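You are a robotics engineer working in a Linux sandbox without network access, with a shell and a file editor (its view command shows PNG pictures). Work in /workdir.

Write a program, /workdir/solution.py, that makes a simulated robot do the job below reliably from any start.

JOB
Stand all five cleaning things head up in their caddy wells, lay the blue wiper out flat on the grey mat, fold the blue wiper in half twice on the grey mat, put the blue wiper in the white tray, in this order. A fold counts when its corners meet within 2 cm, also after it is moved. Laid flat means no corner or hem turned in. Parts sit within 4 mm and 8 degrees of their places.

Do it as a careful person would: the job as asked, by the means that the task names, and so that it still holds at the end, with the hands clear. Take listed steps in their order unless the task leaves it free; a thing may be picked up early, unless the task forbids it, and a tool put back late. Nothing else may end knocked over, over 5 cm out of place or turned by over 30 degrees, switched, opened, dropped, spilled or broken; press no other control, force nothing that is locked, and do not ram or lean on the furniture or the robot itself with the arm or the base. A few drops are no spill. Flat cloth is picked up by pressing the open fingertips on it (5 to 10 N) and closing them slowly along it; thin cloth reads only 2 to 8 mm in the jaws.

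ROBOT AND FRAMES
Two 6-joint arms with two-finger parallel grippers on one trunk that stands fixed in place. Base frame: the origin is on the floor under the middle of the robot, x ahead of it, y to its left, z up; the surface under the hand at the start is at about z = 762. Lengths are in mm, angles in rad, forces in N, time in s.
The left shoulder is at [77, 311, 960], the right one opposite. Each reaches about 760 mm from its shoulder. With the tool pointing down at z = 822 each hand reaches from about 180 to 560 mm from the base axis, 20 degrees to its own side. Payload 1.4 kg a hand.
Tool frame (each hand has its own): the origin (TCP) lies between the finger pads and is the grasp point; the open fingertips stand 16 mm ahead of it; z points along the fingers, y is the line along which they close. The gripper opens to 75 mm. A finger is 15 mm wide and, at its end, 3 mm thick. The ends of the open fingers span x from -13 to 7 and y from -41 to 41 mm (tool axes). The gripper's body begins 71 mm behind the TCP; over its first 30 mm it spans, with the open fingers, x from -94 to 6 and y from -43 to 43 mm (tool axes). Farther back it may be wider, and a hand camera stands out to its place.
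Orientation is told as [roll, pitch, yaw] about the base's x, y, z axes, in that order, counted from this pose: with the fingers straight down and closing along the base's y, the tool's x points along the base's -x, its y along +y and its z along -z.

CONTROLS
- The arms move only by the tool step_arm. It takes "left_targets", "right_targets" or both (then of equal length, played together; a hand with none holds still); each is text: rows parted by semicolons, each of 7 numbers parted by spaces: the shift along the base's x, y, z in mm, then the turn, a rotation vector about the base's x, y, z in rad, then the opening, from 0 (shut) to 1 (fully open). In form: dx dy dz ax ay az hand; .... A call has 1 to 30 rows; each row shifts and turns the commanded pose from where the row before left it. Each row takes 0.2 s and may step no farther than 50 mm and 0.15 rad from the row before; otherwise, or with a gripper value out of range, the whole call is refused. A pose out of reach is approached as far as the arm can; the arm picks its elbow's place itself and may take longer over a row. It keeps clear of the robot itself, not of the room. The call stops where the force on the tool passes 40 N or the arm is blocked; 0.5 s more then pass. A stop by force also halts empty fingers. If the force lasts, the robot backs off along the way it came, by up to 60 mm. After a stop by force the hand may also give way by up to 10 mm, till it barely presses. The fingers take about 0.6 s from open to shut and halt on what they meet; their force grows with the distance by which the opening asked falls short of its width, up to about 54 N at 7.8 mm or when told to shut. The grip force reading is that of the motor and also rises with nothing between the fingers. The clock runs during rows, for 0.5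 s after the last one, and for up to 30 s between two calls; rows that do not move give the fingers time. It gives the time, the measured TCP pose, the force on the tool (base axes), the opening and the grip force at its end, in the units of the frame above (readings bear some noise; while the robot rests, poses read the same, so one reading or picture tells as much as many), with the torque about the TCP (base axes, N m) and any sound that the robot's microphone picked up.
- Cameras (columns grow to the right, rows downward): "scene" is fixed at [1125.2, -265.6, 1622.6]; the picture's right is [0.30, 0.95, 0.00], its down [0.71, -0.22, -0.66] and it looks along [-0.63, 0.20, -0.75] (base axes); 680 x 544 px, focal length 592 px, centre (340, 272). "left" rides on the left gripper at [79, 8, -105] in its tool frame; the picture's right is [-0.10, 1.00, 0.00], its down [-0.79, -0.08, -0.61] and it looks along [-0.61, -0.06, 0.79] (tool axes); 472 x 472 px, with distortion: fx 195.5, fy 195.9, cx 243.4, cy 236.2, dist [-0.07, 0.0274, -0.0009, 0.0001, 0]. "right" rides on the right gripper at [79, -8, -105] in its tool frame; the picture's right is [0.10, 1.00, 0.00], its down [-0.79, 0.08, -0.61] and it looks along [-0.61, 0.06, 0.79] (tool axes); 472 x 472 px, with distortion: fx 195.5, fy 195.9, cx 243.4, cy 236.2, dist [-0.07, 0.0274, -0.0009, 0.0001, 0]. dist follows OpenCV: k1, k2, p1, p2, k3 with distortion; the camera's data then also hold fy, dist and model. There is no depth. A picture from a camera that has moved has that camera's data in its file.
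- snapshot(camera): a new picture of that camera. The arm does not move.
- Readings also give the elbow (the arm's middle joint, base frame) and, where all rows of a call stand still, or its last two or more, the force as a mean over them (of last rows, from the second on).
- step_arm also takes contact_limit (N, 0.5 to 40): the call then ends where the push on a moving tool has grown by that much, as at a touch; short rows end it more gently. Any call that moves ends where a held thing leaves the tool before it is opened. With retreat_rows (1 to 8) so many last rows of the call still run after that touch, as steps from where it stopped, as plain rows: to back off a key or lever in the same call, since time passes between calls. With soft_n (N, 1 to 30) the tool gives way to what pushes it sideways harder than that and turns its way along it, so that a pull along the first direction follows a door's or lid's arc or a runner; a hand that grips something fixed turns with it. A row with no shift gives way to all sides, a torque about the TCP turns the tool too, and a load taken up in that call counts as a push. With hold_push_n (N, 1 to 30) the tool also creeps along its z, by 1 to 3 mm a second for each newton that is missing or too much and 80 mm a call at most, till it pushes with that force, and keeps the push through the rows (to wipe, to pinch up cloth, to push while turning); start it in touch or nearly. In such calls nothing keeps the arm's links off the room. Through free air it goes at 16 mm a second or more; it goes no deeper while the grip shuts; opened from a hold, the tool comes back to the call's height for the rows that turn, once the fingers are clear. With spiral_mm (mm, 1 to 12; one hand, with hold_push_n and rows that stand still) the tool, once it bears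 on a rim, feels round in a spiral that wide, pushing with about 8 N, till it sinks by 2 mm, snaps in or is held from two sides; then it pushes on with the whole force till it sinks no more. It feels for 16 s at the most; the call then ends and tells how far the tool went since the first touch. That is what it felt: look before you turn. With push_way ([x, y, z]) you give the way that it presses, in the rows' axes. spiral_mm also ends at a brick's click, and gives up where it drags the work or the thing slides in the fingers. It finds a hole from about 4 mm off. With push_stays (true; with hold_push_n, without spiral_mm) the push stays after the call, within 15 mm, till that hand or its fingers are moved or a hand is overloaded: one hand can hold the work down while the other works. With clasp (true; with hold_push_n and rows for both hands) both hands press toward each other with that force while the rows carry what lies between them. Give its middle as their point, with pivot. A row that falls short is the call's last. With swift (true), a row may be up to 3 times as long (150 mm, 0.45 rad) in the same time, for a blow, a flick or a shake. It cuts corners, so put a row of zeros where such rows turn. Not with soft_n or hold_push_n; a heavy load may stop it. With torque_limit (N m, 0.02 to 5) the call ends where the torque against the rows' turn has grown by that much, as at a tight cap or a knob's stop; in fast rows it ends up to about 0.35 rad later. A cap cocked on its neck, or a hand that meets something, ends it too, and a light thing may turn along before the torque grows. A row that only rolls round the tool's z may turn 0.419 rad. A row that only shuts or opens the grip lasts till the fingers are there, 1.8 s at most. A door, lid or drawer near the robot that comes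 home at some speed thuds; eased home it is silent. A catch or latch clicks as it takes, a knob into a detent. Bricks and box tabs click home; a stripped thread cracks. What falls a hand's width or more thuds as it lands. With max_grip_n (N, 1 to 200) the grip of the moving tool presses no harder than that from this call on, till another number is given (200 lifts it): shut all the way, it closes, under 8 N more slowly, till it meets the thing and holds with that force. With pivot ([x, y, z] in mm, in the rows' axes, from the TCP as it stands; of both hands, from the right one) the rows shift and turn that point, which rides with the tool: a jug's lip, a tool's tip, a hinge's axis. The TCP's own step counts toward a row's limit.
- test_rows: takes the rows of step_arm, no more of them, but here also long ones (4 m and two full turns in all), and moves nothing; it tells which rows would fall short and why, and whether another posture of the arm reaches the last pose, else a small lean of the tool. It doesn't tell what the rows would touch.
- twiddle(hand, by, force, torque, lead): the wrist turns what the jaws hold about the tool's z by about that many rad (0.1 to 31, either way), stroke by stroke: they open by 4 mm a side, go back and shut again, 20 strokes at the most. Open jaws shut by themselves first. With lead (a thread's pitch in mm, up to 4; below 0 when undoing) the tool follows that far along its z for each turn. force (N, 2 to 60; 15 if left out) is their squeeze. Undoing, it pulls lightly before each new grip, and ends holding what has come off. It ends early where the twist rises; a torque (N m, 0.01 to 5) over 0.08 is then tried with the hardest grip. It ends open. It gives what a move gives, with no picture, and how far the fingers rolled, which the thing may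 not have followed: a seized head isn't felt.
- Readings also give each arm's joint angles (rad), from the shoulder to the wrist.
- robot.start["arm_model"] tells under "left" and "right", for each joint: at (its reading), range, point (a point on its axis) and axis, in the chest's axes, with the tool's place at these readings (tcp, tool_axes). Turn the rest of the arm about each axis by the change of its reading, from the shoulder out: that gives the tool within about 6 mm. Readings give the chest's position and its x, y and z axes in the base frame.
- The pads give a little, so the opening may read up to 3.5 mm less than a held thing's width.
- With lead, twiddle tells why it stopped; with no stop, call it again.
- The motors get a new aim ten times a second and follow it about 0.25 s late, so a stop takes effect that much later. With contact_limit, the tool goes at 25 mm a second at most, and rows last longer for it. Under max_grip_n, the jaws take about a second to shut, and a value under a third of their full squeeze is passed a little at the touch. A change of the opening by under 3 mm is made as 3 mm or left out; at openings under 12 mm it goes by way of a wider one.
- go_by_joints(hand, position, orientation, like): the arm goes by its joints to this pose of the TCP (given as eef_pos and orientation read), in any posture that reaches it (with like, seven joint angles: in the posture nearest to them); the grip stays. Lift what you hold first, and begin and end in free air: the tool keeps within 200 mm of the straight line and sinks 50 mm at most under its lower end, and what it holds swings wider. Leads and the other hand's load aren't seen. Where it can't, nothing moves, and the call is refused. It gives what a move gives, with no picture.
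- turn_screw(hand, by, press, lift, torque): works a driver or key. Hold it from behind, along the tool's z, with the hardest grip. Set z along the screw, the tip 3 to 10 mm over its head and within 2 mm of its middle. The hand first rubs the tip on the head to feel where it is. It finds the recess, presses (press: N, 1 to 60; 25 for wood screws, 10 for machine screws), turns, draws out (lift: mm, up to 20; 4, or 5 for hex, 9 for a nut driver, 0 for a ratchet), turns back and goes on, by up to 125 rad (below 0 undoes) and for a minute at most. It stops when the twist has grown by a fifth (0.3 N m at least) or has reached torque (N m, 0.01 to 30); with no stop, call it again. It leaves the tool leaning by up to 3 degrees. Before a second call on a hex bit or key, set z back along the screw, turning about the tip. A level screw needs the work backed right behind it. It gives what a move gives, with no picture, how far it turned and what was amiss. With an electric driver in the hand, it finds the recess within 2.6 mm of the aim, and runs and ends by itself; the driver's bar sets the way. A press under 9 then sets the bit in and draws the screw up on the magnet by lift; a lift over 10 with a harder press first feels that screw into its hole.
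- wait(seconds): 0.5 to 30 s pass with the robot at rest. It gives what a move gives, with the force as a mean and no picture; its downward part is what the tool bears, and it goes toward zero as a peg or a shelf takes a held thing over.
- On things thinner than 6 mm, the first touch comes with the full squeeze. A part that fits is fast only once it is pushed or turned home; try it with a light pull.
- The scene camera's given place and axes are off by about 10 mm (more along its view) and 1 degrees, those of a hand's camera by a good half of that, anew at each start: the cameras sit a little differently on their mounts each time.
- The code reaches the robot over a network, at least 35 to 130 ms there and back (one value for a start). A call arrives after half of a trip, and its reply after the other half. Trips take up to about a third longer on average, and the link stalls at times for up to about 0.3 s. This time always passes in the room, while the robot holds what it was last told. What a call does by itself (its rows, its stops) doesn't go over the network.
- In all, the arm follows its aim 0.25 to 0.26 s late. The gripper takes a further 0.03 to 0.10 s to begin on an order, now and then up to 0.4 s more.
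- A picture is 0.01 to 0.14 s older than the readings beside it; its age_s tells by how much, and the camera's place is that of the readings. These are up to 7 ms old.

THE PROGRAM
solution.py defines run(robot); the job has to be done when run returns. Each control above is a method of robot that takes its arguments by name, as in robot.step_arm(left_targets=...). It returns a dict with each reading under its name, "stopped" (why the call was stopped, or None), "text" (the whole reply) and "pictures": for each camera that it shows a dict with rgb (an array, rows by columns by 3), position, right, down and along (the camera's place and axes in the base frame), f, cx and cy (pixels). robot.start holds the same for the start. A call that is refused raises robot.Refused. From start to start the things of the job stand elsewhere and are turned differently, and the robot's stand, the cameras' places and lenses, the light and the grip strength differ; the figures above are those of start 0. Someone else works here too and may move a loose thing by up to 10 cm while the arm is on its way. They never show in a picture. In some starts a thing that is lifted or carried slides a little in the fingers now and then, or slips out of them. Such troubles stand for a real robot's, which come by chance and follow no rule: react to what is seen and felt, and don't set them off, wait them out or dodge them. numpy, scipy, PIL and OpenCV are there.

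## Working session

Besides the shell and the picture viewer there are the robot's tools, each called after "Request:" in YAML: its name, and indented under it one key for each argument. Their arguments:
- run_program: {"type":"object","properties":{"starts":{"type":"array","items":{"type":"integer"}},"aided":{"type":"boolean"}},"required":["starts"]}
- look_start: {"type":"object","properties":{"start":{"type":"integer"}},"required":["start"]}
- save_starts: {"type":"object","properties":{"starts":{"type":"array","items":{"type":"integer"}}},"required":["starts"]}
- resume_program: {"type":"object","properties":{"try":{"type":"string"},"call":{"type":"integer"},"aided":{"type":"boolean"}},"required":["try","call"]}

Start 0 reads:
t: 0.0
left_eef_pos: [264.8, 459.1, 990.4]
left_orientation: [0.003, -0.002, 0.002]
left_contact_force: [-0.3, -0.2, -0.5]
left_wrist_torque: [-0.01, 0.02, 0.03]
left_finger_gap: 75.1
left_finger_force: 0.1
left_joint angles: [-0.567, 0.086, 0.0, 1.695, 1.358, 1.573, -0.565]
left_elbow: [95.9, 322.9, 1222.9]
right_eef_pos: [315.3, -114.7, 991.0]
right_orientation: [0.007, -0.01, 0.004]
right_contact_force: [0.3, 0.0, -1.1]
right_wrist_torque: [0.0, 0.03, 0.02]
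right_finger_gap: 75.1
right_finger_force: 0.1
right_joint angles: [0.555, 0.298, 0.0, 1.436, 1.395, 1.571, 0.552]
right_elbow: [142.9, -249.1, 1212.2]
chest position: [-0.1, 0.3, 960.1]
chest axes: [[1.0, 0.0004, 0.0], [-0.0004, 1.0, 0.0], [0.0, 0.0, 1.0]]
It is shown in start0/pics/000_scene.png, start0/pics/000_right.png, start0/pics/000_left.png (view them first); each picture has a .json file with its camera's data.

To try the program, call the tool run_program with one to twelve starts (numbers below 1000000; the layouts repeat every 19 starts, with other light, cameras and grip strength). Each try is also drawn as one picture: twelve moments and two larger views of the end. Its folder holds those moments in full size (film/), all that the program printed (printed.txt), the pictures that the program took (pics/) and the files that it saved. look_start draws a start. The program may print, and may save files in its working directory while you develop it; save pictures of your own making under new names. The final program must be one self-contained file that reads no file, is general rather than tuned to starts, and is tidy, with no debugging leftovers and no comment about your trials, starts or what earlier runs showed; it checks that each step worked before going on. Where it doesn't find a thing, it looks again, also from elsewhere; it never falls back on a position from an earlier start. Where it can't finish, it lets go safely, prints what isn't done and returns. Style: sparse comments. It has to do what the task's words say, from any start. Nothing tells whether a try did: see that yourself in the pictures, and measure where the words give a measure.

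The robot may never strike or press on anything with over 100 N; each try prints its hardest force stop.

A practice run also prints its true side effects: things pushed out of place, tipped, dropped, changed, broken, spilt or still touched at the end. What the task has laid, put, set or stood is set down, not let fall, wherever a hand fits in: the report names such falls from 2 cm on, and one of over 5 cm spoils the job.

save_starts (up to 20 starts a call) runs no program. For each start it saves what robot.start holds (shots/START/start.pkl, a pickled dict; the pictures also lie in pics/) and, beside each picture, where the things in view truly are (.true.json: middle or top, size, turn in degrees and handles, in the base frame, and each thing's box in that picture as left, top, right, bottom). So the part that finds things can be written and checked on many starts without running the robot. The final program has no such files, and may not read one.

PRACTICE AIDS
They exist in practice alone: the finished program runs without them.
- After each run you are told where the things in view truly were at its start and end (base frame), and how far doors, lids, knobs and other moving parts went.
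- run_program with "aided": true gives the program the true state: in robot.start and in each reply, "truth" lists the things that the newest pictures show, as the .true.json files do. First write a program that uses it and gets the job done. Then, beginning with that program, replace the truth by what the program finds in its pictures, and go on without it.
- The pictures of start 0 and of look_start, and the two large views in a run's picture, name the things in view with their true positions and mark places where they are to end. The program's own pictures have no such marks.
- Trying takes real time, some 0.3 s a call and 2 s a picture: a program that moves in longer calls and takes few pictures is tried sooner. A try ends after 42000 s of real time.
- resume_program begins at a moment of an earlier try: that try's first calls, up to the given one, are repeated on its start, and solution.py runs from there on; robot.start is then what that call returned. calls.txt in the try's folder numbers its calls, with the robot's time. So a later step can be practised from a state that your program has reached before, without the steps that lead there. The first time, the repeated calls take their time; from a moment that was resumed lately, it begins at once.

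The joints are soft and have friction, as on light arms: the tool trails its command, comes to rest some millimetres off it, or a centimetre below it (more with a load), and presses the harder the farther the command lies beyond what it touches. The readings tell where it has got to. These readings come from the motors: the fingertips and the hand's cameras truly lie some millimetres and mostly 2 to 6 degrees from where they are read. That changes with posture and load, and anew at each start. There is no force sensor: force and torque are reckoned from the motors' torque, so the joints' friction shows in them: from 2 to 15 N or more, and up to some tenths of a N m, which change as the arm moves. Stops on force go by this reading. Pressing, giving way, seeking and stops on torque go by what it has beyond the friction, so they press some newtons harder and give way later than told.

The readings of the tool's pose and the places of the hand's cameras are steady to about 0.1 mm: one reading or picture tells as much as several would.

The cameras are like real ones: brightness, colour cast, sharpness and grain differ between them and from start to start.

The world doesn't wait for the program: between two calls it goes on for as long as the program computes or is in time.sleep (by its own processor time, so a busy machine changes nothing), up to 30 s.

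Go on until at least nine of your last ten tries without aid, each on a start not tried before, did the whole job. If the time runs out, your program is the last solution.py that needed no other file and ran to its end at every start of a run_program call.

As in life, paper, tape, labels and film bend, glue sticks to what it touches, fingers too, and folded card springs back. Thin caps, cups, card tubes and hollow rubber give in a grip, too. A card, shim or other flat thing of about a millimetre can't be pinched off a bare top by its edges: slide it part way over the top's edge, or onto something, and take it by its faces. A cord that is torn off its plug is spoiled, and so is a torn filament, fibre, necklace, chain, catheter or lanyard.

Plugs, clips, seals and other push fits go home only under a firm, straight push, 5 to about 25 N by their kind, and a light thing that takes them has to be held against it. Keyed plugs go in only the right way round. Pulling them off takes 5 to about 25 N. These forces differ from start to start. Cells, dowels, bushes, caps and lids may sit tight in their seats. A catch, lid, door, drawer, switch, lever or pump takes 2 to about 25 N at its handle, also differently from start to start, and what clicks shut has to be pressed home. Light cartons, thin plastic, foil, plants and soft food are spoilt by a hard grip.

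```bash
cd /workdir; ls -laR . | head -50; cat start0/pics/*.json; nproc; free -g; python3 -c "import numpy, scipy, cv2, PIL; print(numpy.__version__, scipy.__version__, cv2.__version__, PIL.__version__)"; python3 --version; pip list 2>/dev/null
```

```text
.:
total 16
drwxr-xr-x  4 agent agent 4096 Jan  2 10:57 .
drwxr-xr-x 22 root  root  4096 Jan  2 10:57 ..
drwxr-xr-x  2 agent agent 4096 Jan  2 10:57 pics
drwxr-xr-x  3 agent agent 4096 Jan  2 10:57 start0

./pics:
total 8
drwxr-xr-x 2 agent agent 4096 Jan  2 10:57 .
drwxr-xr-x 4 agent agent 4096 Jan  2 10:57 ..

./start0:
total 12
drwxr-xr-x 3 agent agent 4096 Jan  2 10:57 .
drwxr-xr-x 4 agent agent 4096 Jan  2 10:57 ..
drwxr-xr-x 2 agent agent 4096 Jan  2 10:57 pics

./start0/pics:
total 1192
drwxr-xr-x 2 agent agent   4096 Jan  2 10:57 .
drwxr-xr-x 3 agent agent   4096 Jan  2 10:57 ..
-rw-r--r-- 1 agent agent    274 Jan  1  1970 000_left.json
-rw-r--r-- 1 agent agent 336908 Jan  1  1970 000_left.png
-rw-r--r-- 1 agent agent    272 Jan  1  1970 000_right.json
-rw-r--r-- 1 agent agent 269827 Jan  1  1970 000_right.png
-rw-r--r-- 1 agent agent    194 Jan  1  1970 000_scene.json
-rw-r--r-- 1 agent agent 587015 Jan  1  1970 000_scene.png
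{"position": [185.0, 466.7, 1095.0], "right": [0.0965, 0.9953, 0.0049], "down": [0.7845, -0.0791, 0.6151], "along": [0.6126, -0.0555, -0.7884], "f": 195.5, "cx": 243.4, "cy": 236.2, "fy": 195.9, "dist": [-0.07, 0.0274, -0.0009, 0.0001, 0], "model": "radial", "age_s": 0.064}{"position": [235.7, -123.9, 1093.8], "right": [-0.0999, 0.995, 0.0058], "down": [0.779, 0.0746, 0.6226], "along": [0.6191, 0.0667, -0.7825], "f": 195.5, "cx": 243.4, "cy": 236.2, "fy": 195.9, "dist": [-0.07, 0.0274, -0.0009, 0.0001, 0], "model": "radial", "age_s": 0.095}{"position": [1125.2, -265.6, 1622.6], "right": [0.2982, 0.9545, 0.0], "down": [0.7137, -0.223, -0.664], "along": [-0.6338, 0.198, -0.7477], "f": 591.6, "cx": 340.0, "cy": 272.0, "age_s": 0.098}2
               total        used        free      shared  buff/cache   available
Mem:               3           0           3           0           0           3
Swap:              0           0           0
2.3.5 1.16.1 4.12.0 12.3.0
Python 3.13.15
```

View /workdir/start0/pics/000_scene.png

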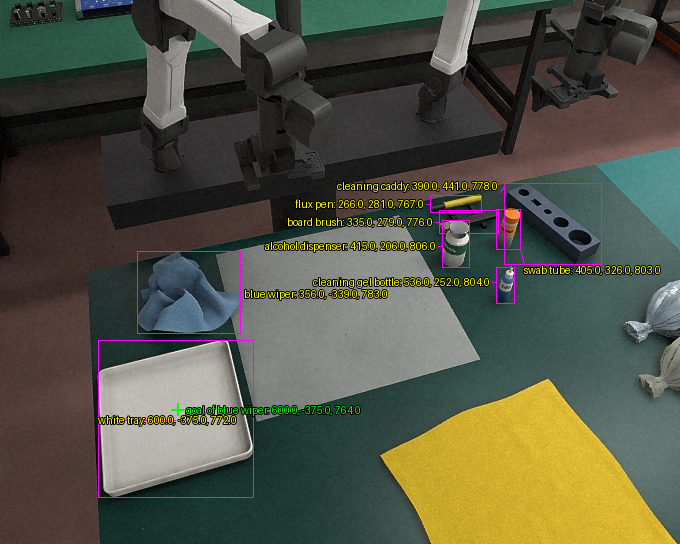

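View /workdir/start0/pics/000_right.png

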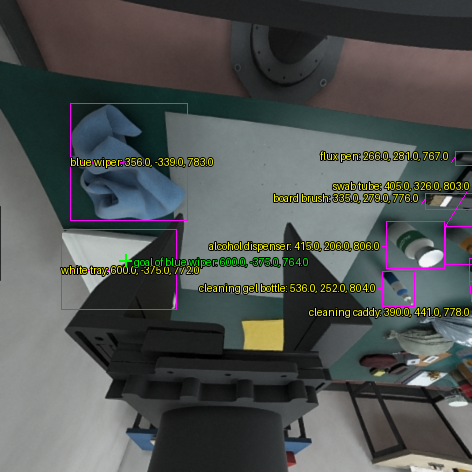

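View /workdir/start0/pics/000_left.png

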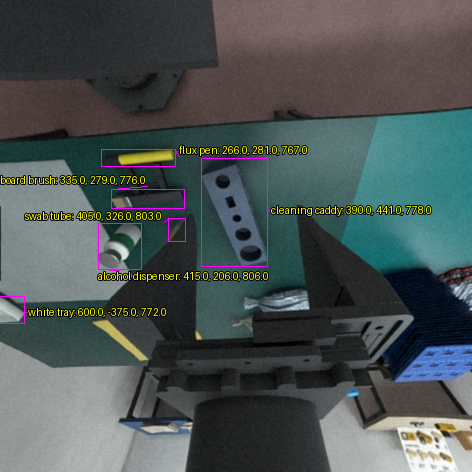

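Request:
save_starts:
  starts: [0,1,2,3,4,5,6,7,8,9,10,11,12,13,14,15,16,17,18]

```text
shots/0: start.pkl, pics/000_scene.true.json, pics/000_right.true.json, pics/000_left.true.json
shots/1: start.pkl, pics/000_scene.true.json, pics/000_right.true.json, pics/000_left.true.json
shots/2: start.pkl, pics/000_scene.true.json, pics/000_right.true.json, pics/000_left.true.json
shots/3: start.pkl, pics/000_scene.true.json, pics/000_right.true.json, pics/000_left.true.json
shots/4: start.pkl, pics/000_scene.true.json, pics/000_right.true.json, pics/000_left.true.json
shots/5: start.pkl, pics/000_scene.true.json, pics/000_right.true.json, pics/000_left.true.json
shots/6: start.pkl, pics/000_scene.true.json, pics/000_right.true.json, pics/000_left.true.json
shots/7: start.pkl, pics/000_scene.true.json, pics/000_right.true.json, pics/000_left.true.json
shots/8: start.pkl, pics/000_scene.true.json, pics/000_right.true.json, pics/000_left.true.json
shots/9: start.pkl, pics/000_scene.true.json, pics/000_right.true.json, pics/000_left.true.json
shots/10: start.pkl, pics/000_scene.true.json, pics/000_right.true.json, pics/000_left.true.json
shots/11: start.pkl, pics/000_scene.true.json, pics/000_right.true.json, pics/000_left.true.json
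shots/12: start.pkl, pics/000_scene.true.json, pics/000_right.true.json, pics/000_left.true.json
shots/13: start.pkl, pics/000_scene.true.json, pics/000_right.true.json, pics/000_left.true.json
shots/14: start.pkl, pics/000_scene.true.json, pics/000_right.true.json, pics/000_left.true.json
shots/15: start.pkl, pics/000_scene.true.json, pics/000_right.true.json, pics/000_left.true.json
shots/16: start.pkl, pics/000_scene.true.json, pics/000_right.true.json, pics/000_left.true.json
shots/17: start.pkl, pics/000_scene.true.json, pics/000_right.true.json, pics/000_left.true.json
shots/18: start.pkl, pics/000_scene.true.json, pics/000_right.true.json, pics/000_left.true.json
```

```bash
cd /workdir; ls -R shots | head -30; cat shots/0/pics/*scene*true.json
```

```text
shots:
0
1
10
11
12
13
14
15
16
17
18
2
3
4
5
6
7
8
9

shots/0:
pics
start.pkl

shots/0/pics:
000_left.json
000_left.png
000_left.true.json
000_right.json
{"time_s": 0.0, "things": [{"name": "cleaning caddy", "centre": [390.0, 441.0, 778.0], "size": [212.0, 58.0, 36.0], "yaw": -166.0, "tilt": 0, "foot_top_z": [760.0, 796.0], "box": [504, 183, 601, 264]}, {"name": "alcohol dispenser", "centre": [415.0, 206.0, 806.0], "size": [44.0, 44.0, 92.0], "yaw": 11.0, "tilt": 0, "foot_top_z": [760.0, 852.0], "box": [442, 220, 469, 267]}, {"name": "swab tube", "centre": [405.0, 326.0, 803.0], "size": [31.0, 31.0, 86.0], "yaw": 45.0, "tilt": 0, "foot_top_z": [760.0, 846.0], "box": [496, 209, 520, 249]}, {"name": "flux pen", "centre": [266.0, 281.0, 767.0], "size": [15.0, 15.0, 120.0], "yaw": 1.0, "tilt": 90, "foot_top_z": [759.0, 776.0], "box": [430, 195, 481, 212]}, {"name": "board brush", "centre": [335.0, 279.0, 776.0], "size": [20.0, 12.0, 129.0], "yaw": 3.0, "tilt": 90, "foot_top_z": [770.0, 782.0], "box": [439, 210, 498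, 233]}, {"name": "cleaning gel bottle", "centre": [536.0, 252.0, 804.0], "size": [22.0, 22.0, 88.0], "yaw": 68.0, "tilt": 0, "foot_top_z": [760.0, 848.0], "box": [496, 267, 514, 303]}, {"name": "blue wiper", "centre": [356.0, -339.0, 783.0], "corners": [[260.0, -319.0, 793.0], [380.0, -414.0, 766.0], [443.0, -372.0, 790.0], [383.0, -223.0, 763.0]], "top_z": 828.0, "own_corners": [[290.0, -286.0, 769.0], [348.0, -405.0, 761.0], [368.0, -409.0, 761.0], [383.0, -223.0, 763.0]], "lies_open": 0.27, "box": [137, 251, 240, 333]}, {"name": "grey mat", "top": [455.0, -50.0, 762.0], "size": [396.0, 386.0], "yaw": -90.0}, {"name": "wiper tray", "top": [600.0, -375.0, 764.0], "size": [210.0, 210.0], "yaw": -90.0}, {"name": "white tray", "centre": [600.0, -375.0, 772.0], "size": [220.0, 220.0, 25.0], "yaw": -90.0, "tilt": 0, "foot_top_z": [760.0, 785.0], "box": [98, 340, 253, 497]}]}
```

```bash
cd /workdir; cat > show.py <<'E'
import json,pickle,sys
for s in range(19):
    d=pickle.load(open(f'shots/{s}/start.pkl','rb'))
    print('==',s,d['left_eef_pos'],d['right_eef_pos'],d['pictures']['scene']['position'],d['pictures']['scene']['f'], d['chest position'])
    T={}
    for c in ('scene','left','right'):
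        for t in json.load(open(f'shots/{s}/pics/000_{c}.true.json'))['things']: T.setdefault(t['name'],t)
    for t in T.values():
        t=dict(t); t.pop('box',None); t.pop('corners',None)
        print('  ',*[v for v in t.values()])
E
python3 show.py; python3 - <<'E'
import pickle
d=pickle.load(open('/workdir/shots/0/start.pkl','rb'))
for k,v in d.items():
    if k!='pictures': print(k,':',v)
print({c:{k:(v if k!='rgb' else v.shape) for k,v in p.items()} for c,p in d['pictures'].items()})
E
```

```text
== 0 [264.8, 459.1, 990.4] [315.3, -114.7, 991.0] [1125.2 -265.6 1622.6] 591.6 [-0.1, 0.3, 960.1]
   cleaning caddy [390.0, 441.0, 778.0] [212.0, 58.0, 36.0] -166.0 0 [760.0, 796.0]
   alcohol dispenser [415.0, 206.0, 806.0] [44.0, 44.0, 92.0] 11.0 0 [760.0, 852.0]
   swab tube [405.0, 326.0, 803.0] [31.0, 31.0, 86.0] 45.0 0 [760.0, 846.0]
   flux pen [266.0, 281.0, 767.0] [15.0, 15.0, 120.0] 1.0 90 [759.0, 776.0]
   board brush [335.0, 279.0, 776.0] [20.0, 12.0, 129.0] 3.0 90 [770.0, 782.0]
   cleaning gel bottle [536.0, 252.0, 804.0] [22.0, 22.0, 88.0] 68.0 0 [760.0, 848.0]
   blue wiper [356.0, -339.0, 783.0] 828.0 [[290.0, -286.0, 769.0], [348.0, -405.0, 761.0], [368.0, -409.0, 761.0], [383.0, -223.0, 763.0]] 0.27
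   grey mat [455.0, -50.0, 762.0] [396.0, 386.0] -90.0
   wiper tray [600.0, -375.0, 764.0] [210.0, 210.0] -90.0
   white tray [600.0, -375.0, 772.0] [220.0, 220.0, 25.0] -90.0 0 [760.0, 785.0]
== 1 [291.8, 419.4, 992.1] [308.5, -245.4, 991.1] [ 846.8 -819.8 1517.4] 484.4 [0.1, -0.1, 960.1]
   cleaning caddy [528.0, 207.0, 779.0] [212.0, 58.0, 36.0] 106.0 1 [760.0, 798.0]
   alcohol dispenser [410.0, 150.0, 806.0] [44.0, 44.0, 92.0] -85.0 0 [760.0, 852.0]
   swab tube [412.0, 240.0, 803.0] [31.0, 31.0, 86.0] -127.0 0 [760.0, 846.0]
   flux pen [236.0, 288.0, 767.0] [15.0, 15.0, 120.0] 164.0 90 [757.0, 778.0]
   board brush [334.0, 226.0, 776.0] [20.0, 12.0, 129.0] 0.0 90 [770.0, 782.0]
   cleaning gel bottle [347.0, 129.0, 804.0] [22.0, 22.0, 88.0] -113.0 0 [760.0, 848.0]
   blue wiper [314.0, -441.0, 784.0] 826.0 [[269.0, -379.0, 762.0], [291.0, -492.0, 772.0], [319.0, -508.0, 761.0], [362.0, -343.0, 761.0]] 0.23
   grey mat [455.0, -100.0, 762.0] [396.0, 386.0] -90.0
   wiper tray [635.0, -425.0, 764.0] [210.0, 210.0] -83.0
   white tray [635.0, -425.0, 772.0] [220.0, 220.0, 25.0] -83.0 0 [760.0, 785.0]
== 2 [266.6, 61.7, 1014.0] [319.9, -230.5, 991.2] [1221.1   65.9 1469.1] 568.0 [-0.1, -0.1, 959.9]
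   cleaning caddy [511.0, 219.0, 779.0] [212.0, 58.0, 36.0] 111.0 1 [760.0, 798.0]
   alcohol dispenser [398.0, 198.0, 806.0] [44.0, 44.0, 92.0] 71.0 0 [760.0, 852.0]
   swab tube [390.0, 267.0, 803.0] [31.0, 31.0, 86.0] -8.0 0 [760.0, 846.0]
   flux pen [243.0, 273.0, 777.0] [15.0, 15.0, 120.0] -3.0 90 [769.0, 786.0]
   board brush [286.0, 275.0, 776.0] [20.0, 12.0, 129.0] 0.0 90 [770.0, 782.0]
   cleaning gel bottle [275.0, 395.0, 804.0] [22.0, 22.0, 88.0] 141.0 0 [760.0, 848.0]
   blue wiper [301.0, -392.0, 778.0] 823.0 [[234.0, -342.0, 761.0], [266.0, -470.0, 788.0], [317.0, -462.0, 772.0], [351.0, -276.0, 761.0]] 0.3
   grey mat [405.0, -50.0, 762.0] [396.0, 386.0] -90.0
   wiper tray [571.0, -380.0, 764.0] [210.0, 210.0] -95.0
   white tray [571.0, -380.0, 772.0] [220.0, 220.0, 25.0] -95.0 0 [760.0, 785.0]
== 3 [221.5, 507.5, 990.7] [269.9, -38.5, 991.1] [1255.7 -118.1 2037.3] 747.3 [-0.0, 0.2, 959.8]
   cleaning caddy [514.0, 508.0, 778.0] [212.0, 58.0, 36.0] 103.0 0 [760.0, 796.0]
   alcohol dispenser [524.0, 282.0, 806.0] [44.0, 44.0, 92.0] -141.0 0 [760.0, 852.0]
   swab tube [414.0, 513.0, 803.0] [31.0, 31.0, 86.0] -1.0 0 [760.0, 846.0]
   flux pen [347.0, 408.0, 767.0] [15.0, 15.0, 120.0] 15.0 90 [759.0, 776.0]
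   board brush [293.0, 379.0, 776.0] [20.0, 12.0, 129.0] 3.0 90 [770.0, 782.0]
   cleaning gel bottle [409.0, 344.0, 804.0] [22.0, 22.0, 88.0] 85.0 0 [760.0, 848.0]
   blue wiper [289.0, -260.0, 779.0] 824.0 [[230.0, -208.0, 761.0], [260.0, -343.0, 761.0], [331.0, -325.0, 774.0], [337.0, -153.0, 761.0]] 0.27
   grey mat [405.0, 50.0, 762.0] [396.0, 386.0] -90.0
   wiper tray [628.0, -277.0, 764.0] [210.0, 210.0] -88.0
== 4 [239.4, 492.5, 985.4] [260.2, -84.1, 985.4] [1284.2 -173.7 1482.9] 644.9 [0.1, -0.2, 960.0]
   cleaning caddy [582.0, 373.0, 778.0] [212.0, 58.0, 36.0] -88.0 0 [760.0, 796.0]
   alcohol dispenser [486.0, 301.0, 806.0] [44.0, 44.0, 92.0] -71.0 0 [760.0, 852.0]
   swab tube [470.0, 513.0, 803.0] [31.0, 31.0, 86.0] -132.0 0 [760.0, 846.0]
   flux pen [312.0, 366.0, 767.0] [15.0, 15.0, 120.0] -5.0 90 [759.0, 776.0]
   board brush [386.0, 376.0, 776.0] [20.0, 12.0, 129.0] 0.0 90 [770.0, 782.0]
   cleaning gel bottle [720.0, 378.0, 804.0] [22.0, 22.0, 88.0] -149.0 0 [760.0, 848.0]
   blue wiper [402.0, -250.0, 780.0] 826.0 [[353.0, -205.0, 762.0], [352.0, -314.0, 782.0], [437.0, -320.0, 772.0], [475.0, -178.0, 761.0]] 0.25
   grey mat [505.0, 50.0, 762.0] [396.0, 386.0] -90.0
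   wiper tray [668.0, -266.0, 764.0] [210.0, 210.0] -86.0
== 5 [251.9, 469.8, 1031.8] [260.1, -85.2, 990.8] [1279.1 -246.8 1444.9] 625.5 [-0.1, 0.0, 959.9]
   cleaning caddy [617.0, 363.0, 778.0] [212.0, 58.0, 36.0] 118.0 0 [760.0, 796.0]
   alcohol dispenser [532.0, 200.0, 808.0] [44.0, 44.0, 92.0] 84.0 0 [762.0, 854.0]
   swab tube [348.0, 455.0, 803.0] [31.0, 31.0, 86.0] -98.0 0 [760.0, 846.0]
   flux pen [433.0, 408.0, 767.0] [15.0, 15.0, 120.0] 12.0 90 [759.0, 776.0]
   board brush [386.0, 326.0, 776.0] [20.0, 12.0, 129.0] 0.0 90 [770.0, 782.0]
   cleaning gel bottle [488.0, 325.0, 804.0] [22.0, 22.0, 88.0] 19.0 0 [760.0, 848.0]
   blue wiper [406.0, -305.0, 781.0] 821.0 [[349.0, -243.0, 763.0], [373.0, -376.0, 776.0], [420.0, -378.0, 782.0], [451.0, -212.0, 761.0]] 0.26
   grey mat [505.0, 0.0, 762.0] [396.0, 386.0] -90.0
   wiper tray [650.0, -325.0, 764.0] [210.0, 210.0] -90.0
== 6 [259.5, 467.3, 992.6] [259.9, -83.7, 1014.7] [1333.6  622.8 1660.7] 741.2 [-0.0, 0.1, 960.0]
   cleaning caddy [584.0, 328.0, 778.0] [212.0, 58.0, 36.0] 80.0 0 [760.0, 796.0]
   alcohol dispenser [381.0, 247.0, 806.0] [44.0, 44.0, 92.0] -101.0 0 [760.0, 852.0]
   swab tube [445.0, 327.0, 803.0] [31.0, 31.0, 86.0] 67.0 0 [760.0, 846.0]
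   flux pen [197.0, 372.0, 768.0] [15.0, 15.0, 120.0] -179.0 90 [758.0, 777.0]
   board brush [283.0, 325.0, 776.0] [20.0, 12.0, 129.0] -1.0 90 [770.0, 782.0]
   cleaning gel bottle [290.0, 440.0, 804.0] [22.0, 22.0, 88.0] 176.0 0 [760.0, 848.0]
   blue wiper [300.0, -296.0, 782.0] 829.0 [[245.0, -243.0, 761.0], [271.0, -364.0, 768.0], [300.0, -360.0, 782.0], [360.0, -226.0, 760.0]] 0.27
   grey mat [405.0, 0.0, 762.0] [396.0, 386.0] -90.0
   wiper tray [564.0, -329.0, 764.0] [210.0, 210.0] -85.0
   white plastic bag [631.0, 610.0, 788.0] 828.0
== 7 [209.6, 513.8, 991.1] [271.8, -24.5, 990.6] [1241.7  162.6 1515.7] 575.8 [0.1, 0.1, 960.0]
   cleaning caddy [527.0, 471.0, 778.0] [212.0, 58.0, 36.0] -147.0 0 [760.0, 796.0]
   alcohol dispenser [405.0, 338.0, 806.0] [44.0, 44.0, 92.0] -57.0 0 [760.0, 852.0]
   swab tube [371.0, 465.0, 803.0] [31.0, 31.0, 86.0] -90.0 0 [760.0, 846.0]
   flux pen [244.0, 432.0, 777.0] [15.0, 15.0, 120.0] 0.0 90 [769.0, 786.0]
   board brush [288.0, 425.0, 776.0] [20.0, 12.0, 129.0] -3.0 90 [770.0, 782.0]
   cleaning gel bottle [229.0, 342.0, 804.0] [22.0, 22.0, 88.0] -93.0 0 [760.0, 848.0]
   blue wiper [313.0, -239.0, 779.0] 822.0 [[264.0, -199.0, 761.0], [279.0, -318.0, 770.0], [318.0, -296.0, 789.0], [380.0, -165.0, 761.0]] 0.27
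   grey mat [405.0, 100.0, 762.0] [396.0, 386.0] -90.0
   wiper tray [618.0, -209.0, 764.0] [210.0, 210.0] -77.0
   white tray [618.0, -209.0, 772.0] [220.0, 220.0, 25.0] -77.0 0 [760.0, 785.0]
== 8 [234.0, 496.7, 990.6] [258.7, -85.3, 991.0] [1219.2 -251.8 2024.1] 745.7 [-0.0, 0.0, 960.0]
   cleaning caddy [611.0, 398.0, 778.0] [212.0, 58.0, 36.0] -58.0 0 [760.0, 796.0]
   alcohol dispenser [416.0, 303.0, 806.0] [44.0, 44.0, 92.0] -81.0 0 [760.0, 852.0]
   swab tube [417.0, 563.0, 803.0] [31.0, 31.0, 86.0] -175.0 0 [760.0, 846.0]
   flux pen [265.0, 374.0, 767.0] [15.0, 15.0, 120.0] 3.0 90 [759.0, 776.0]
   board brush [339.0, 380.0, 776.0] [20.0, 12.0, 129.0] 4.0 90 [770.0, 782.0]
   cleaning gel bottle [345.0, 492.0, 804.0] [22.0, 22.0, 88.0] 33.0 0 [760.0, 848.0]
   blue wiper [346.0, -326.0, 778.0] 815.0 [[289.0, -260.0, 761.0], [323.0, -385.0, 763.0], [345.0, -394.0, 788.0], [391.0, -211.0, 761.0]] 0.28
   grey mat [455.0, 50.0, 762.0] [396.0, 386.0] -90.0
   wiper tray [631.0, -288.0, 764.0] [210.0, 210.0] -89.0
== 9 [212.8, 510.7, 1018.5] [270.1, -39.4, 990.3] [ 448.5  745.4 1740.8] 491.9 [-0.1, 0.1, 960.0]
   cleaning caddy [579.0, 476.0, 778.0] [212.0, 58.0, 36.0] 77.0 0 [760.0, 796.0]
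   alcohol dispenser [437.0, 350.0, 806.0] [44.0, 44.0, 92.0] -117.0 0 [760.0, 852.0]
   swab tube [455.0, 484.0, 803.0] [31.0, 31.0, 86.0] -92.0 0 [760.0, 846.0]
   flux pen [294.0, 432.0, 777.0] [15.0, 15.0, 120.0] 0.0 90 [769.0, 786.0]
   board brush [336.0, 426.0, 776.0] [20.0, 12.0, 129.0] 0.0 90 [770.0, 782.0]
   cleaning gel bottle [435.0, 537.0, 804.0] [22.0, 22.0, 88.0] -179.0 0 [760.0, 848.0]
   blue wiper [342.0, -263.0, 778.0] 819.0 [[303.0, -215.0, 766.0], [286.0, -331.0, 761.0], [356.0, -329.0, 803.0], [406.0, -142.0, 761.0]] 0.32
   grey mat [455.0, 100.0, 762.0] [396.0, 386.0] -90.0
   wiper tray [611.0, -238.0, 764.0] [210.0, 210.0] -89.0
== 10 [257.7, 468.8, 989.7] [297.4, -149.4, 990.9] [ 998.  -410.7 1656.2] 505.6 [-0.0, 0.0, 960.0]
   cleaning caddy [661.0, 266.0, 779.0] [212.0, 58.0, 36.0] 94.0 1 [760.0, 798.0]
   alcohol dispenser [456.0, 257.0, 806.0] [44.0, 44.0, 92.0] -16.0 0 [760.0, 852.0]
   swab tube [484.0, 482.0, 803.0] [31.0, 31.0, 86.0] 68.0 0 [760.0, 846.0]
   flux pen [294.0, 332.0, 777.0] [15.0, 15.0, 120.0] 0.0 90 [769.0, 786.0]
   board brush [344.0, 331.0, 776.0] [20.0, 12.0, 129.0] 5.0 90 [770.0, 782.0]
   cleaning gel bottle [520.0, 406.0, 804.0] [22.0, 22.0, 88.0] 41.0 0 [760.0, 848.0]
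   blue wiper [315.0, -343.0, 777.0] 815.0 [[275.0, -294.0, 761.0], [264.0, -423.0, 761.0], [301.0, -407.0, 786.0], [389.0, -263.0, 761.0]] 0.28
   grey mat [455.0, 0.0, 762.0] [396.0, 386.0] -90.0
   wiper tray [613.0, -331.0, 764.0] [210.0, 210.0] -87.0
   white tray [613.0, -331.0, 772.0] [220.0, 220.0, 25.0] -87.0 0 [760.0, 785.0]
== 11 [290.0, 164.6, 991.4] [313.6, -112.6, 990.5] [1205.2  251.7 1551.6] 553.5 [0.1, -0.0, 960.1]
   cleaning caddy [492.0, 382.0, 778.0] [212.0, 58.0, 36.0] 67.0 0 [760.0, 796.0]
   alcohol dispenser [364.0, 257.0, 806.0] [44.0, 44.0, 92.0] -100.0 0 [760.0, 852.0]
   swab tube [304.0, 431.0, 803.0] [31.0, 31.0, 86.0] -24.0 0 [760.0, 846.0]
   flux pen [219.0, 330.0, 767.0] [15.0, 15.0, 120.0] 1.0 90 [759.0, 776.0]
   board brush [283.0, 328.0, 776.0] [20.0, 12.0, 129.0] 0.0 90 [770.0, 782.0]
   cleaning gel bottle [333.0, 349.0, 804.0] [22.0, 22.0, 88.0] -27.0 0 [760.0, 848.0]
   blue wiper [271.0, -345.0, 782.0] 823.0 [[197.0, -320.0, 761.0], [282.0, -421.0, 776.0], [302.0, -406.0, 780.0], [289.0, -250.0, 762.0]] 0.27
   grey mat [405.0, 0.0, 762.0] [396.0, 386.0] -90.0
   wiper tray [629.0, -331.0, 764.0] [210.0, 210.0] -85.0
   white tray [629.0, -331.0, 772.0] [220.0, 220.0, 25.0] -85.0 0 [760.0, 785.0]
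== 12 [240.1, 493.8, 990.6] [267.3, -59.9, 990.9] [1185.1 -170.  1514.3] 650.2 [-0.1, -0.1, 959.9]
   cleaning caddy [523.0, 305.0, 778.0] [212.0, 58.0, 36.0] 11.0 0 [760.0, 796.0]
   alcohol dispenser [367.0, 309.0, 806.0] [44.0, 44.0, 92.0] -94.0 0 [760.0, 852.0]
   swab tube [335.0, 511.0, 803.0] [31.0, 31.0, 86.0] 27.0 0 [760.0, 846.0]
   flux pen [207.0, 398.0, 767.0] [15.0, 15.0, 120.0] 1.0 90 [759.0, 776.0]
   board brush [283.0, 380.0, 776.0] [20.0, 12.0, 129.0] 1.0 90 [770.0, 782.0]
   cleaning gel bottle [512.0, 434.0, 804.0] [22.0, 22.0, 88.0] -21.0 0 [760.0, 848.0]
   blue wiper [291.0, -291.0, 780.0] 822.0 [[228.0, -257.0, 761.0], [277.0, -384.0, 767.0], [318.0, -355.0, 779.0], [305.0, -166.0, 761.0]] 0.27
   grey mat [405.0, 50.0, 762.0] [396.0, 386.0] -90.0
   wiper tray [582.0, -269.0, 764.0] [210.0, 210.0] -82.0
   white tray [582.0, -269.0, 772.0] [220.0, 220.0, 25.0] -82.0 0 [760.0, 785.0]
== 13 [261.9, 466.9, 990.0] [256.8, -86.1, 1017.6] [1170.3 -180.1 1682.2] 571.9 [-0.0, 0.1, 960.0]
   cleaning caddy [658.0, 316.0, 778.0] [212.0, 58.0, 36.0] -65.0 0 [760.0, 796.0]
   alcohol dispenser [515.0, 245.0, 806.0] [44.0, 44.0, 92.0] -79.0 0 [760.0, 852.0]
   swab tube [537.0, 345.0, 803.0] [31.0, 31.0, 86.0] 89.0 0 [760.0, 846.0]
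   flux pen [469.0, 361.0, 767.0] [15.0, 15.0, 120.0] -5.0 90 [759.0, 776.0]
   board brush [381.0, 330.0, 776.0] [20.0, 12.0, 129.0] -2.0 90 [770.0, 782.0]
   cleaning gel bottle [382.0, 481.0, 804.0] [22.0, 22.0, 88.0] 139.0 0 [760.0, 848.0]
   blue wiper [385.0, -301.0, 778.0] 818.0 [[336.0, -234.0, 761.0], [346.0, -344.0, 770.0], [442.0, -408.0, 760.0], [436.0, -193.0, 763.0]] 0.35
   grey mat [505.0, 0.0, 762.0] [396.0, 386.0] -90.0
   wiper tray [698.0, -326.0, 764.0] [210.0, 210.0] -97.0
== 14 [239.6, 490.7, 991.5] [268.7, -52.5, 990.3] [ 982.4 -460.2 2025.6] 714.7 [0.1, 0.0, 959.8]
   cleaning caddy [557.0, 334.0, 778.0] [212.0, 58.0, 36.0] 179.0 0 [760.0, 796.0]
   alcohol dispenser [379.0, 301.0, 806.0] [44.0, 44.0, 92.0] -99.0 0 [760.0, 852.0]
   swab tube [296.0, 476.0, 803.0] [31.0, 31.0, 86.0] 164.0 0 [760.0, 846.0]
   flux pen [244.0, 369.0, 777.0] [15.0, 15.0, 120.0] 177.0 90 [770.0, 785.0]
   board brush [286.0, 376.0, 776.0] [20.0, 12.0, 129.0] 0.0 90 [770.0, 782.0]
   cleaning gel bottle [504.0, 455.0, 804.0] [22.0, 22.0, 88.0] 35.0 0 [760.0, 848.0]
   blue wiper [306.0, -258.0, 781.0] 820.0 [[251.0, -201.0, 763.0], [284.0, -330.0, 765.0], [308.0, -309.0, 803.0], [363.0, -161.0, 761.0]] 0.25
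   grey mat [405.0, 50.0, 762.0] [396.0, 386.0] -90.0
   wiper tray [571.0, -282.0, 764.0] [210.0, 210.0] -89.0
   white tray [571.0, -282.0, 772.0] [220.0, 220.0, 25.0] -89.0 0 [760.0, 785.0]
== 15 [242.2, 491.8, 991.3] [258.6, -86.6, 991.4] [1156.   -88.4 1633.8] 586.3 [0.1, 0.1, 960.1]
   cleaning caddy [617.0, 395.0, 778.0] [212.0, 58.0, 36.0] 130.0 0 [760.0, 796.0]
   alcohol dispenser [475.0, 301.0, 806.0] [44.0, 44.0, 92.0] 15.0 0 [760.0, 852.0]
   swab tube [408.0, 381.0, 803.0] [31.0, 31.0, 86.0] -45.0 0 [760.0, 846.0]
   flux pen [239.0, 391.0, 768.0] [15.0, 15.0, 120.0] -177.0 90 [758.0, 777.0]
   board brush [336.0, 375.0, 776.0] [20.0, 12.0, 129.0] 0.0 90 [770.0, 782.0]
   cleaning gel bottle [382.0, 292.0, 804.0] [22.0, 22.0, 88.0] -23.0 0 [760.0, 848.0]
   blue wiper [341.0, -325.0, 781.0] 825.0 [[267.0, -278.0, 763.0], [291.0, -400.0, 771.0], [373.0, -373.0, 772.0], [370.0, -211.0, 761.0]] 0.28
   grey mat [455.0, 50.0, 762.0] [396.0, 386.0] -90.0
   wiper tray [669.0, -261.0, 764.0] [210.0, 210.0] -88.0
== 16 [282.5, 431.7, 990.2] [291.5, -161.1, 991.2] [ 899.7 -493.9 1751.9] 472.2 [0.0, -0.1, 960.0]
   cleaning caddy [650.0, 264.0, 778.0] [212.0, 58.0, 36.0] -40.0 0 [760.0, 796.0]
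   alcohol dispenser [470.0, 150.0, 806.0] [44.0, 44.0, 92.0] -97.0 0 [760.0, 852.0]
   swab tube [450.0, 335.0, 803.0] [31.0, 31.0, 86.0] 86.0 0 [760.0, 846.0]
   flux pen [345.0, 228.0, 777.0] [15.0, 15.0, 120.0] 0.0 90 [769.0, 786.0]
   board brush [386.0, 226.0, 776.0] [20.0, 12.0, 129.0] 0.0 90 [770.0, 782.0]
   cleaning gel bottle [448.0, 217.0, 804.0] [22.0, 22.0, 88.0] 139.0 0 [760.0, 848.0]
   blue wiper [395.0, -436.0, 780.0] 821.0 [[340.0, -368.0, 761.0], [327.0, -489.0, 783.0], [388.0, -508.0, 766.0], [476.0, -382.0, 761.0]] 0.28
   grey mat [505.0, -100.0, 762.0] [396.0, 386.0] -90.0
   wiper tray [650.0, -425.0, 764.0] [210.0, 210.0] -90.0
== 17 [266.8, 453.6, 988.8] [299.6, -146.3, 990.8] [1103.7 -418.2 1552.6] 545.9 [-0.0, -0.0, 959.9]
   cleaning caddy [456.0, 339.0, 778.0] [212.0, 58.0, 36.0] 88.0 0 [760.0, 796.0]
   alcohol dispenser [394.0, 190.0, 806.0] [44.0, 44.0, 92.0] -91.0 0 [760.0, 852.0]
   swab tube [284.0, 405.0, 803.0] [31.0, 31.0, 86.0] 19.0 0 [760.0, 846.0]
   flux pen [245.0, 265.0, 777.0] [15.0, 15.0, 120.0] 1.0 90 [769.0, 786.0]
   board brush [286.0, 276.0, 776.0] [20.0, 12.0, 129.0] 0.0 90 [770.0, 782.0]
   cleaning gel bottle [368.0, 381.0, 804.0] [22.0, 22.0, 88.0] -36.0 0 [760.0, 848.0]
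   blue wiper [293.0, -407.0, 778.0] 812.0 [[226.0, -347.0, 761.0], [225.0, -482.0, 761.0], [288.0, -470.0, 781.0], [393.0, -310.0, 761.0]] 0.3
   grey mat [405.0, -50.0, 762.0] [396.0, 386.0] -90.0
   wiper tray [588.0, -368.0, 764.0] [210.0, 210.0] -82.0
   white tray [588.0, -368.0, 772.0] [220.0, 220.0, 25.0] -82.0 0 [760.0, 785.0]
   white plastic bag [631.0, 561.0, 788.0] 828.0
== 18 [295.3, 411.0, 990.8] [317.0, -292.3, 991.2] [1051.2  372.3 1626. ] 597.5 [0.0, -0.0, 960.0]
   cleaning caddy [602.0, 141.0, 778.0] [212.0, 58.0, 36.0] 5.0 0 [760.0, 796.0]
   alcohol dispenser [447.0, 157.0, 806.0] [44.0, 44.0, 92.0] -103.0 0 [760.0, 852.0]
   swab tube [250.0, 204.0, 803.0] [31.0, 31.0, 86.0] 105.0 0 [760.0, 846.0]
   flux pen [294.0, 232.0, 777.0] [15.0, 15.0, 120.0] 0.0 90 [769.0, 786.0]
   board brush [336.0, 225.0, 776.0] [20.0, 12.0, 129.0] 0.0 90 [770.0, 782.0]
   cleaning gel bottle [555.0, 218.0, 804.0] [22.0, 22.0, 88.0] -17.0 0 [760.0, 848.0]
   blue wiper [324.0, -412.0, 777.0] 820.0 [[278.0, -359.0, 761.0], [263.0, -479.0, 793.0], [315.0, -481.0, 766.0], [412.0, -351.0, 761.0]] 0.29
   grey mat [455.0, -100.0, 762.0] [396.0, 386.0] -90.0
   wiper tray [618.0, -421.0, 764.0] [210.0, 210.0] -95.0
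   white tray [618.0, -421.0, 772.0] [220.0, 220.0, 25.0] -95.0 0 [760.0, 785.0]
   white plastic bag [681.0, 510.0, 788.0] 828.0
stopped : None
text : t: 0.0
left_eef_pos: [264.8, 459.1, 990.4]
left_orientation: [0.003, -0.002, 0.002]
left_contact_force: [-0.3, -0.2, -0.5]
left_wrist_torque: [-0.01, 0.02, 0.03]
left_finger_gap: 75.1
left_finger_force: 0.1
left_joint angles: [-0.567, 0.086, 0.0, 1.695, 1.358, 1.573, -0.565]
left_elbow: [95.9, 322.9, 1222.9]
right_eef_pos: [315.3, -114.7, 991.0]
right_orientation: [0.007, -0.01, 0.004]
right_contact_force: [0.3, 0.0, -1.1]
right_wrist_torque: [0.0, 0.03, 0.02]
right_finger_gap: 75.1
right_finger_force: 0.1
right_joint angles: [0.555, 0.298, 0.0, 1.436, 1.395, 1.571, 0.552]
right_elbow: [142.9, -249.1, 1212.2]
chest position: [-0.1, 0.3, 960.1]
chest axes: [[1.0, 0.0004, 0.0], [-0.0004, 1.0, 0.0], [0.0, 0.0, 1.0]]
t : 0.0
left_eef_pos : [264.8, 459.1, 990.4]
left_orientation : [0.003, -0.002, 0.002]
left_contact_force : [-0.3, -0.2, -0.5]
left_wrist_torque : [-0.01, 0.02, 0.03]
left_finger_gap : 75.1
left_finger_force : 0.1
left_joint angles : [-0.567, 0.086, 0.0, 1.695, 1.358, 1.573, -0.565]
left_elbow : [95.9, 322.9, 1222.9]
right_eef_pos : [315.3, -114.7, 991.0]
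right_orientation : [0.007, -0.01, 0.004]
right_contact_force : [0.3, 0.0, -1.1]
right_wrist_torque : [0.0, 0.03, 0.02]
right_finger_gap : 75.1
right_finger_force : 0.1
right_joint angles : [0.555, 0.298, 0.0, 1.436, 1.395, 1.571, 0.552]
right_elbow : [142.9, -249.1, 1212.2]
chest position : [-0.1, 0.3, 960.1]
chest axes : [[1.0, 0.0004, 0.0], [-0.0004, 1.0, 0.0], [0.0, 0.0, 1.0]]
arm_model : {'left': {'at': [-0.56706, 0.08517, 0.0, 1.69454, 1.35822, 1.57289, -0.56566], 'range': [[-2.58309, 3.01942], [-1.53589, 2.05949], [0.0, 0.0], [0.03491, 3.05433], [-1.53589, 1.53589], [0.03491, 3.10669], [-2.05949, 2.05949]], 'point': [[60.0, 300.0, -40.9], [76.9, 310.7, 0.0], [76.9, 310.7, 0.0], [95.8, 322.8, 263.0], [308.5, 458.2, 270.9], [342.0, 479.6, 197.1], [308.8, 458.5, 161.6]], 'axis': [[0.0, 0.0, -1.0], [-0.5371, 0.8435, 0.0], [0.0, 0.0, 0.0], [-0.5371, 0.8435, 0.0], [-0.5371, 0.8435, 0.0], [0.8435, 0.5371, 0.0036], [-0.002, -0.0037, 1.0]], 'slides': [False, False, False, False, False, False, False], 'tcp': [265.0, 458.9, 30.5], 'tool_axes': [[-1.0, -0.0014, -0.002], [-0.0014, 1.0, 0.0037], [0.002, 0.0037, -1.0]]}, 'right': {'at': [0.55449, 0.29775, 0.0, 1.43623, 1.39522, 1.57097, 0.55187], 'range': [[-2.58309, 3.01942], [-1.53589, 2.05949], [0.0, 0.0], [0.03491, 3.05433], [-1.53589, 1.53589], [0.03491, 3.10669], [-2.05949, 2.05949]], 'point': [[60.0, -300.0, -40.9], [77.0, -289.4, 0.0], [77.0, -289.4, 0.0], [142.8, -248.7, 252.4], [356.6, -116.2, 271.8], [391.0, -95.0, 198.3], [357.8, -115.6, 162.5]], 'axis': [[0.0, 0.0, 1.0], [-0.5266, 0.8501, 0.0], [0.0, 0.0, 0.0], [-0.5266, 0.8501, 0.0], [-0.5266, 0.8501, 0.0], [-0.8501, -0.5265, -0.0123], [0.0105, 0.0064, -0.9999]], 'slides': [False, False, False, False, False, False, False], 'tcp': [315.2, -114.8, 31.0], 'tool_axes':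 [[-0.9999, -0.0027, -0.0105], [-0.0028, 1.0, 0.0063], [0.0105, 0.0064, -0.9999]]}}
{'scene': {'position': array([1125.2, -265.6, 1622.6]), 'right': array([0.2982, 0.9545, 0.    ]), 'down': array([ 0.7137, -0.223 , -0.664 ]), 'along': array([-0.6338,  0.198 , -0.7477]), 'f': 591.6, 'cx': 340.0, 'cy': 272.0, 'age_s': 0.098, 'rgb': (544, 680, 3)}, 'right': {'position': array([ 235.7, -123.9, 1093.8]), 'right': array([-0.0999,  0.995 ,  0.0058]), 'down': array([0.779 , 0.0746, 0.6226]), 'along': array([ 0.6191,  0.0667, -0.7825]), 'f': 195.5, 'cx': 243.4, 'cy': 236.2, 'fy': 195.9, 'dist': array([-0.07  ,  0.0274, -0.0009,  0.0001,  0.    ]), 'model': 'radial', 'age_s': 0.095, 'rgb': (472, 472, 3)}, 'left': {'position': array([ 185. ,  466.7, 1095. ]), 'right': array([0.0965, 0.9953, 0.0049]), 'down': array([ 0.7845, -0.0791,  0.6151]), 'along': array([ 0.6126, -0.0555, -0.7884]), 'f': 195.5, 'cx': 243.4, 'cy': 236.2, 'fy': 195.9, 'dist': array([-0.07  ,  0.0274, -0.0009,  0.0001,  0.    ]), 'model': 'radial', 'age_s': 0.064, 'rgb': (472, 472, 3)}}
```

```bash
cd /workdir; mkdir -p v; python3 - <<'E'
import pickle,numpy as np,cv2
from PIL import Image
D=[pickle.load(open(f'shots/{s}/start.pkl','rb')) for s in range(19)]
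for k in range(4):
    ims=[D[s]['pictures']['scene']['rgb'].copy() if s<19 else np.zeros((544,680,3),np.uint8) for s in range(6*k,6*k+6)]
    for i,im in enumerate(ims): cv2.putText(im,str(6*k+i),(10,30),0,1,(255,0,0),2)
    Image.fromarray(np.vstack([np.hstack(ims[:3]),np.hstack(ims[3:])])).save(f'v/sc{k}.png')
im=D[0]['pictures']['scene']['rgb'][170:320,410:620]
Image.fromarray(cv2.resize(im,None,fx=6,fy=6,interpolation=cv2.INTER_CUBIC)).save('v/a.png')
E
```

```text
(no output)
```

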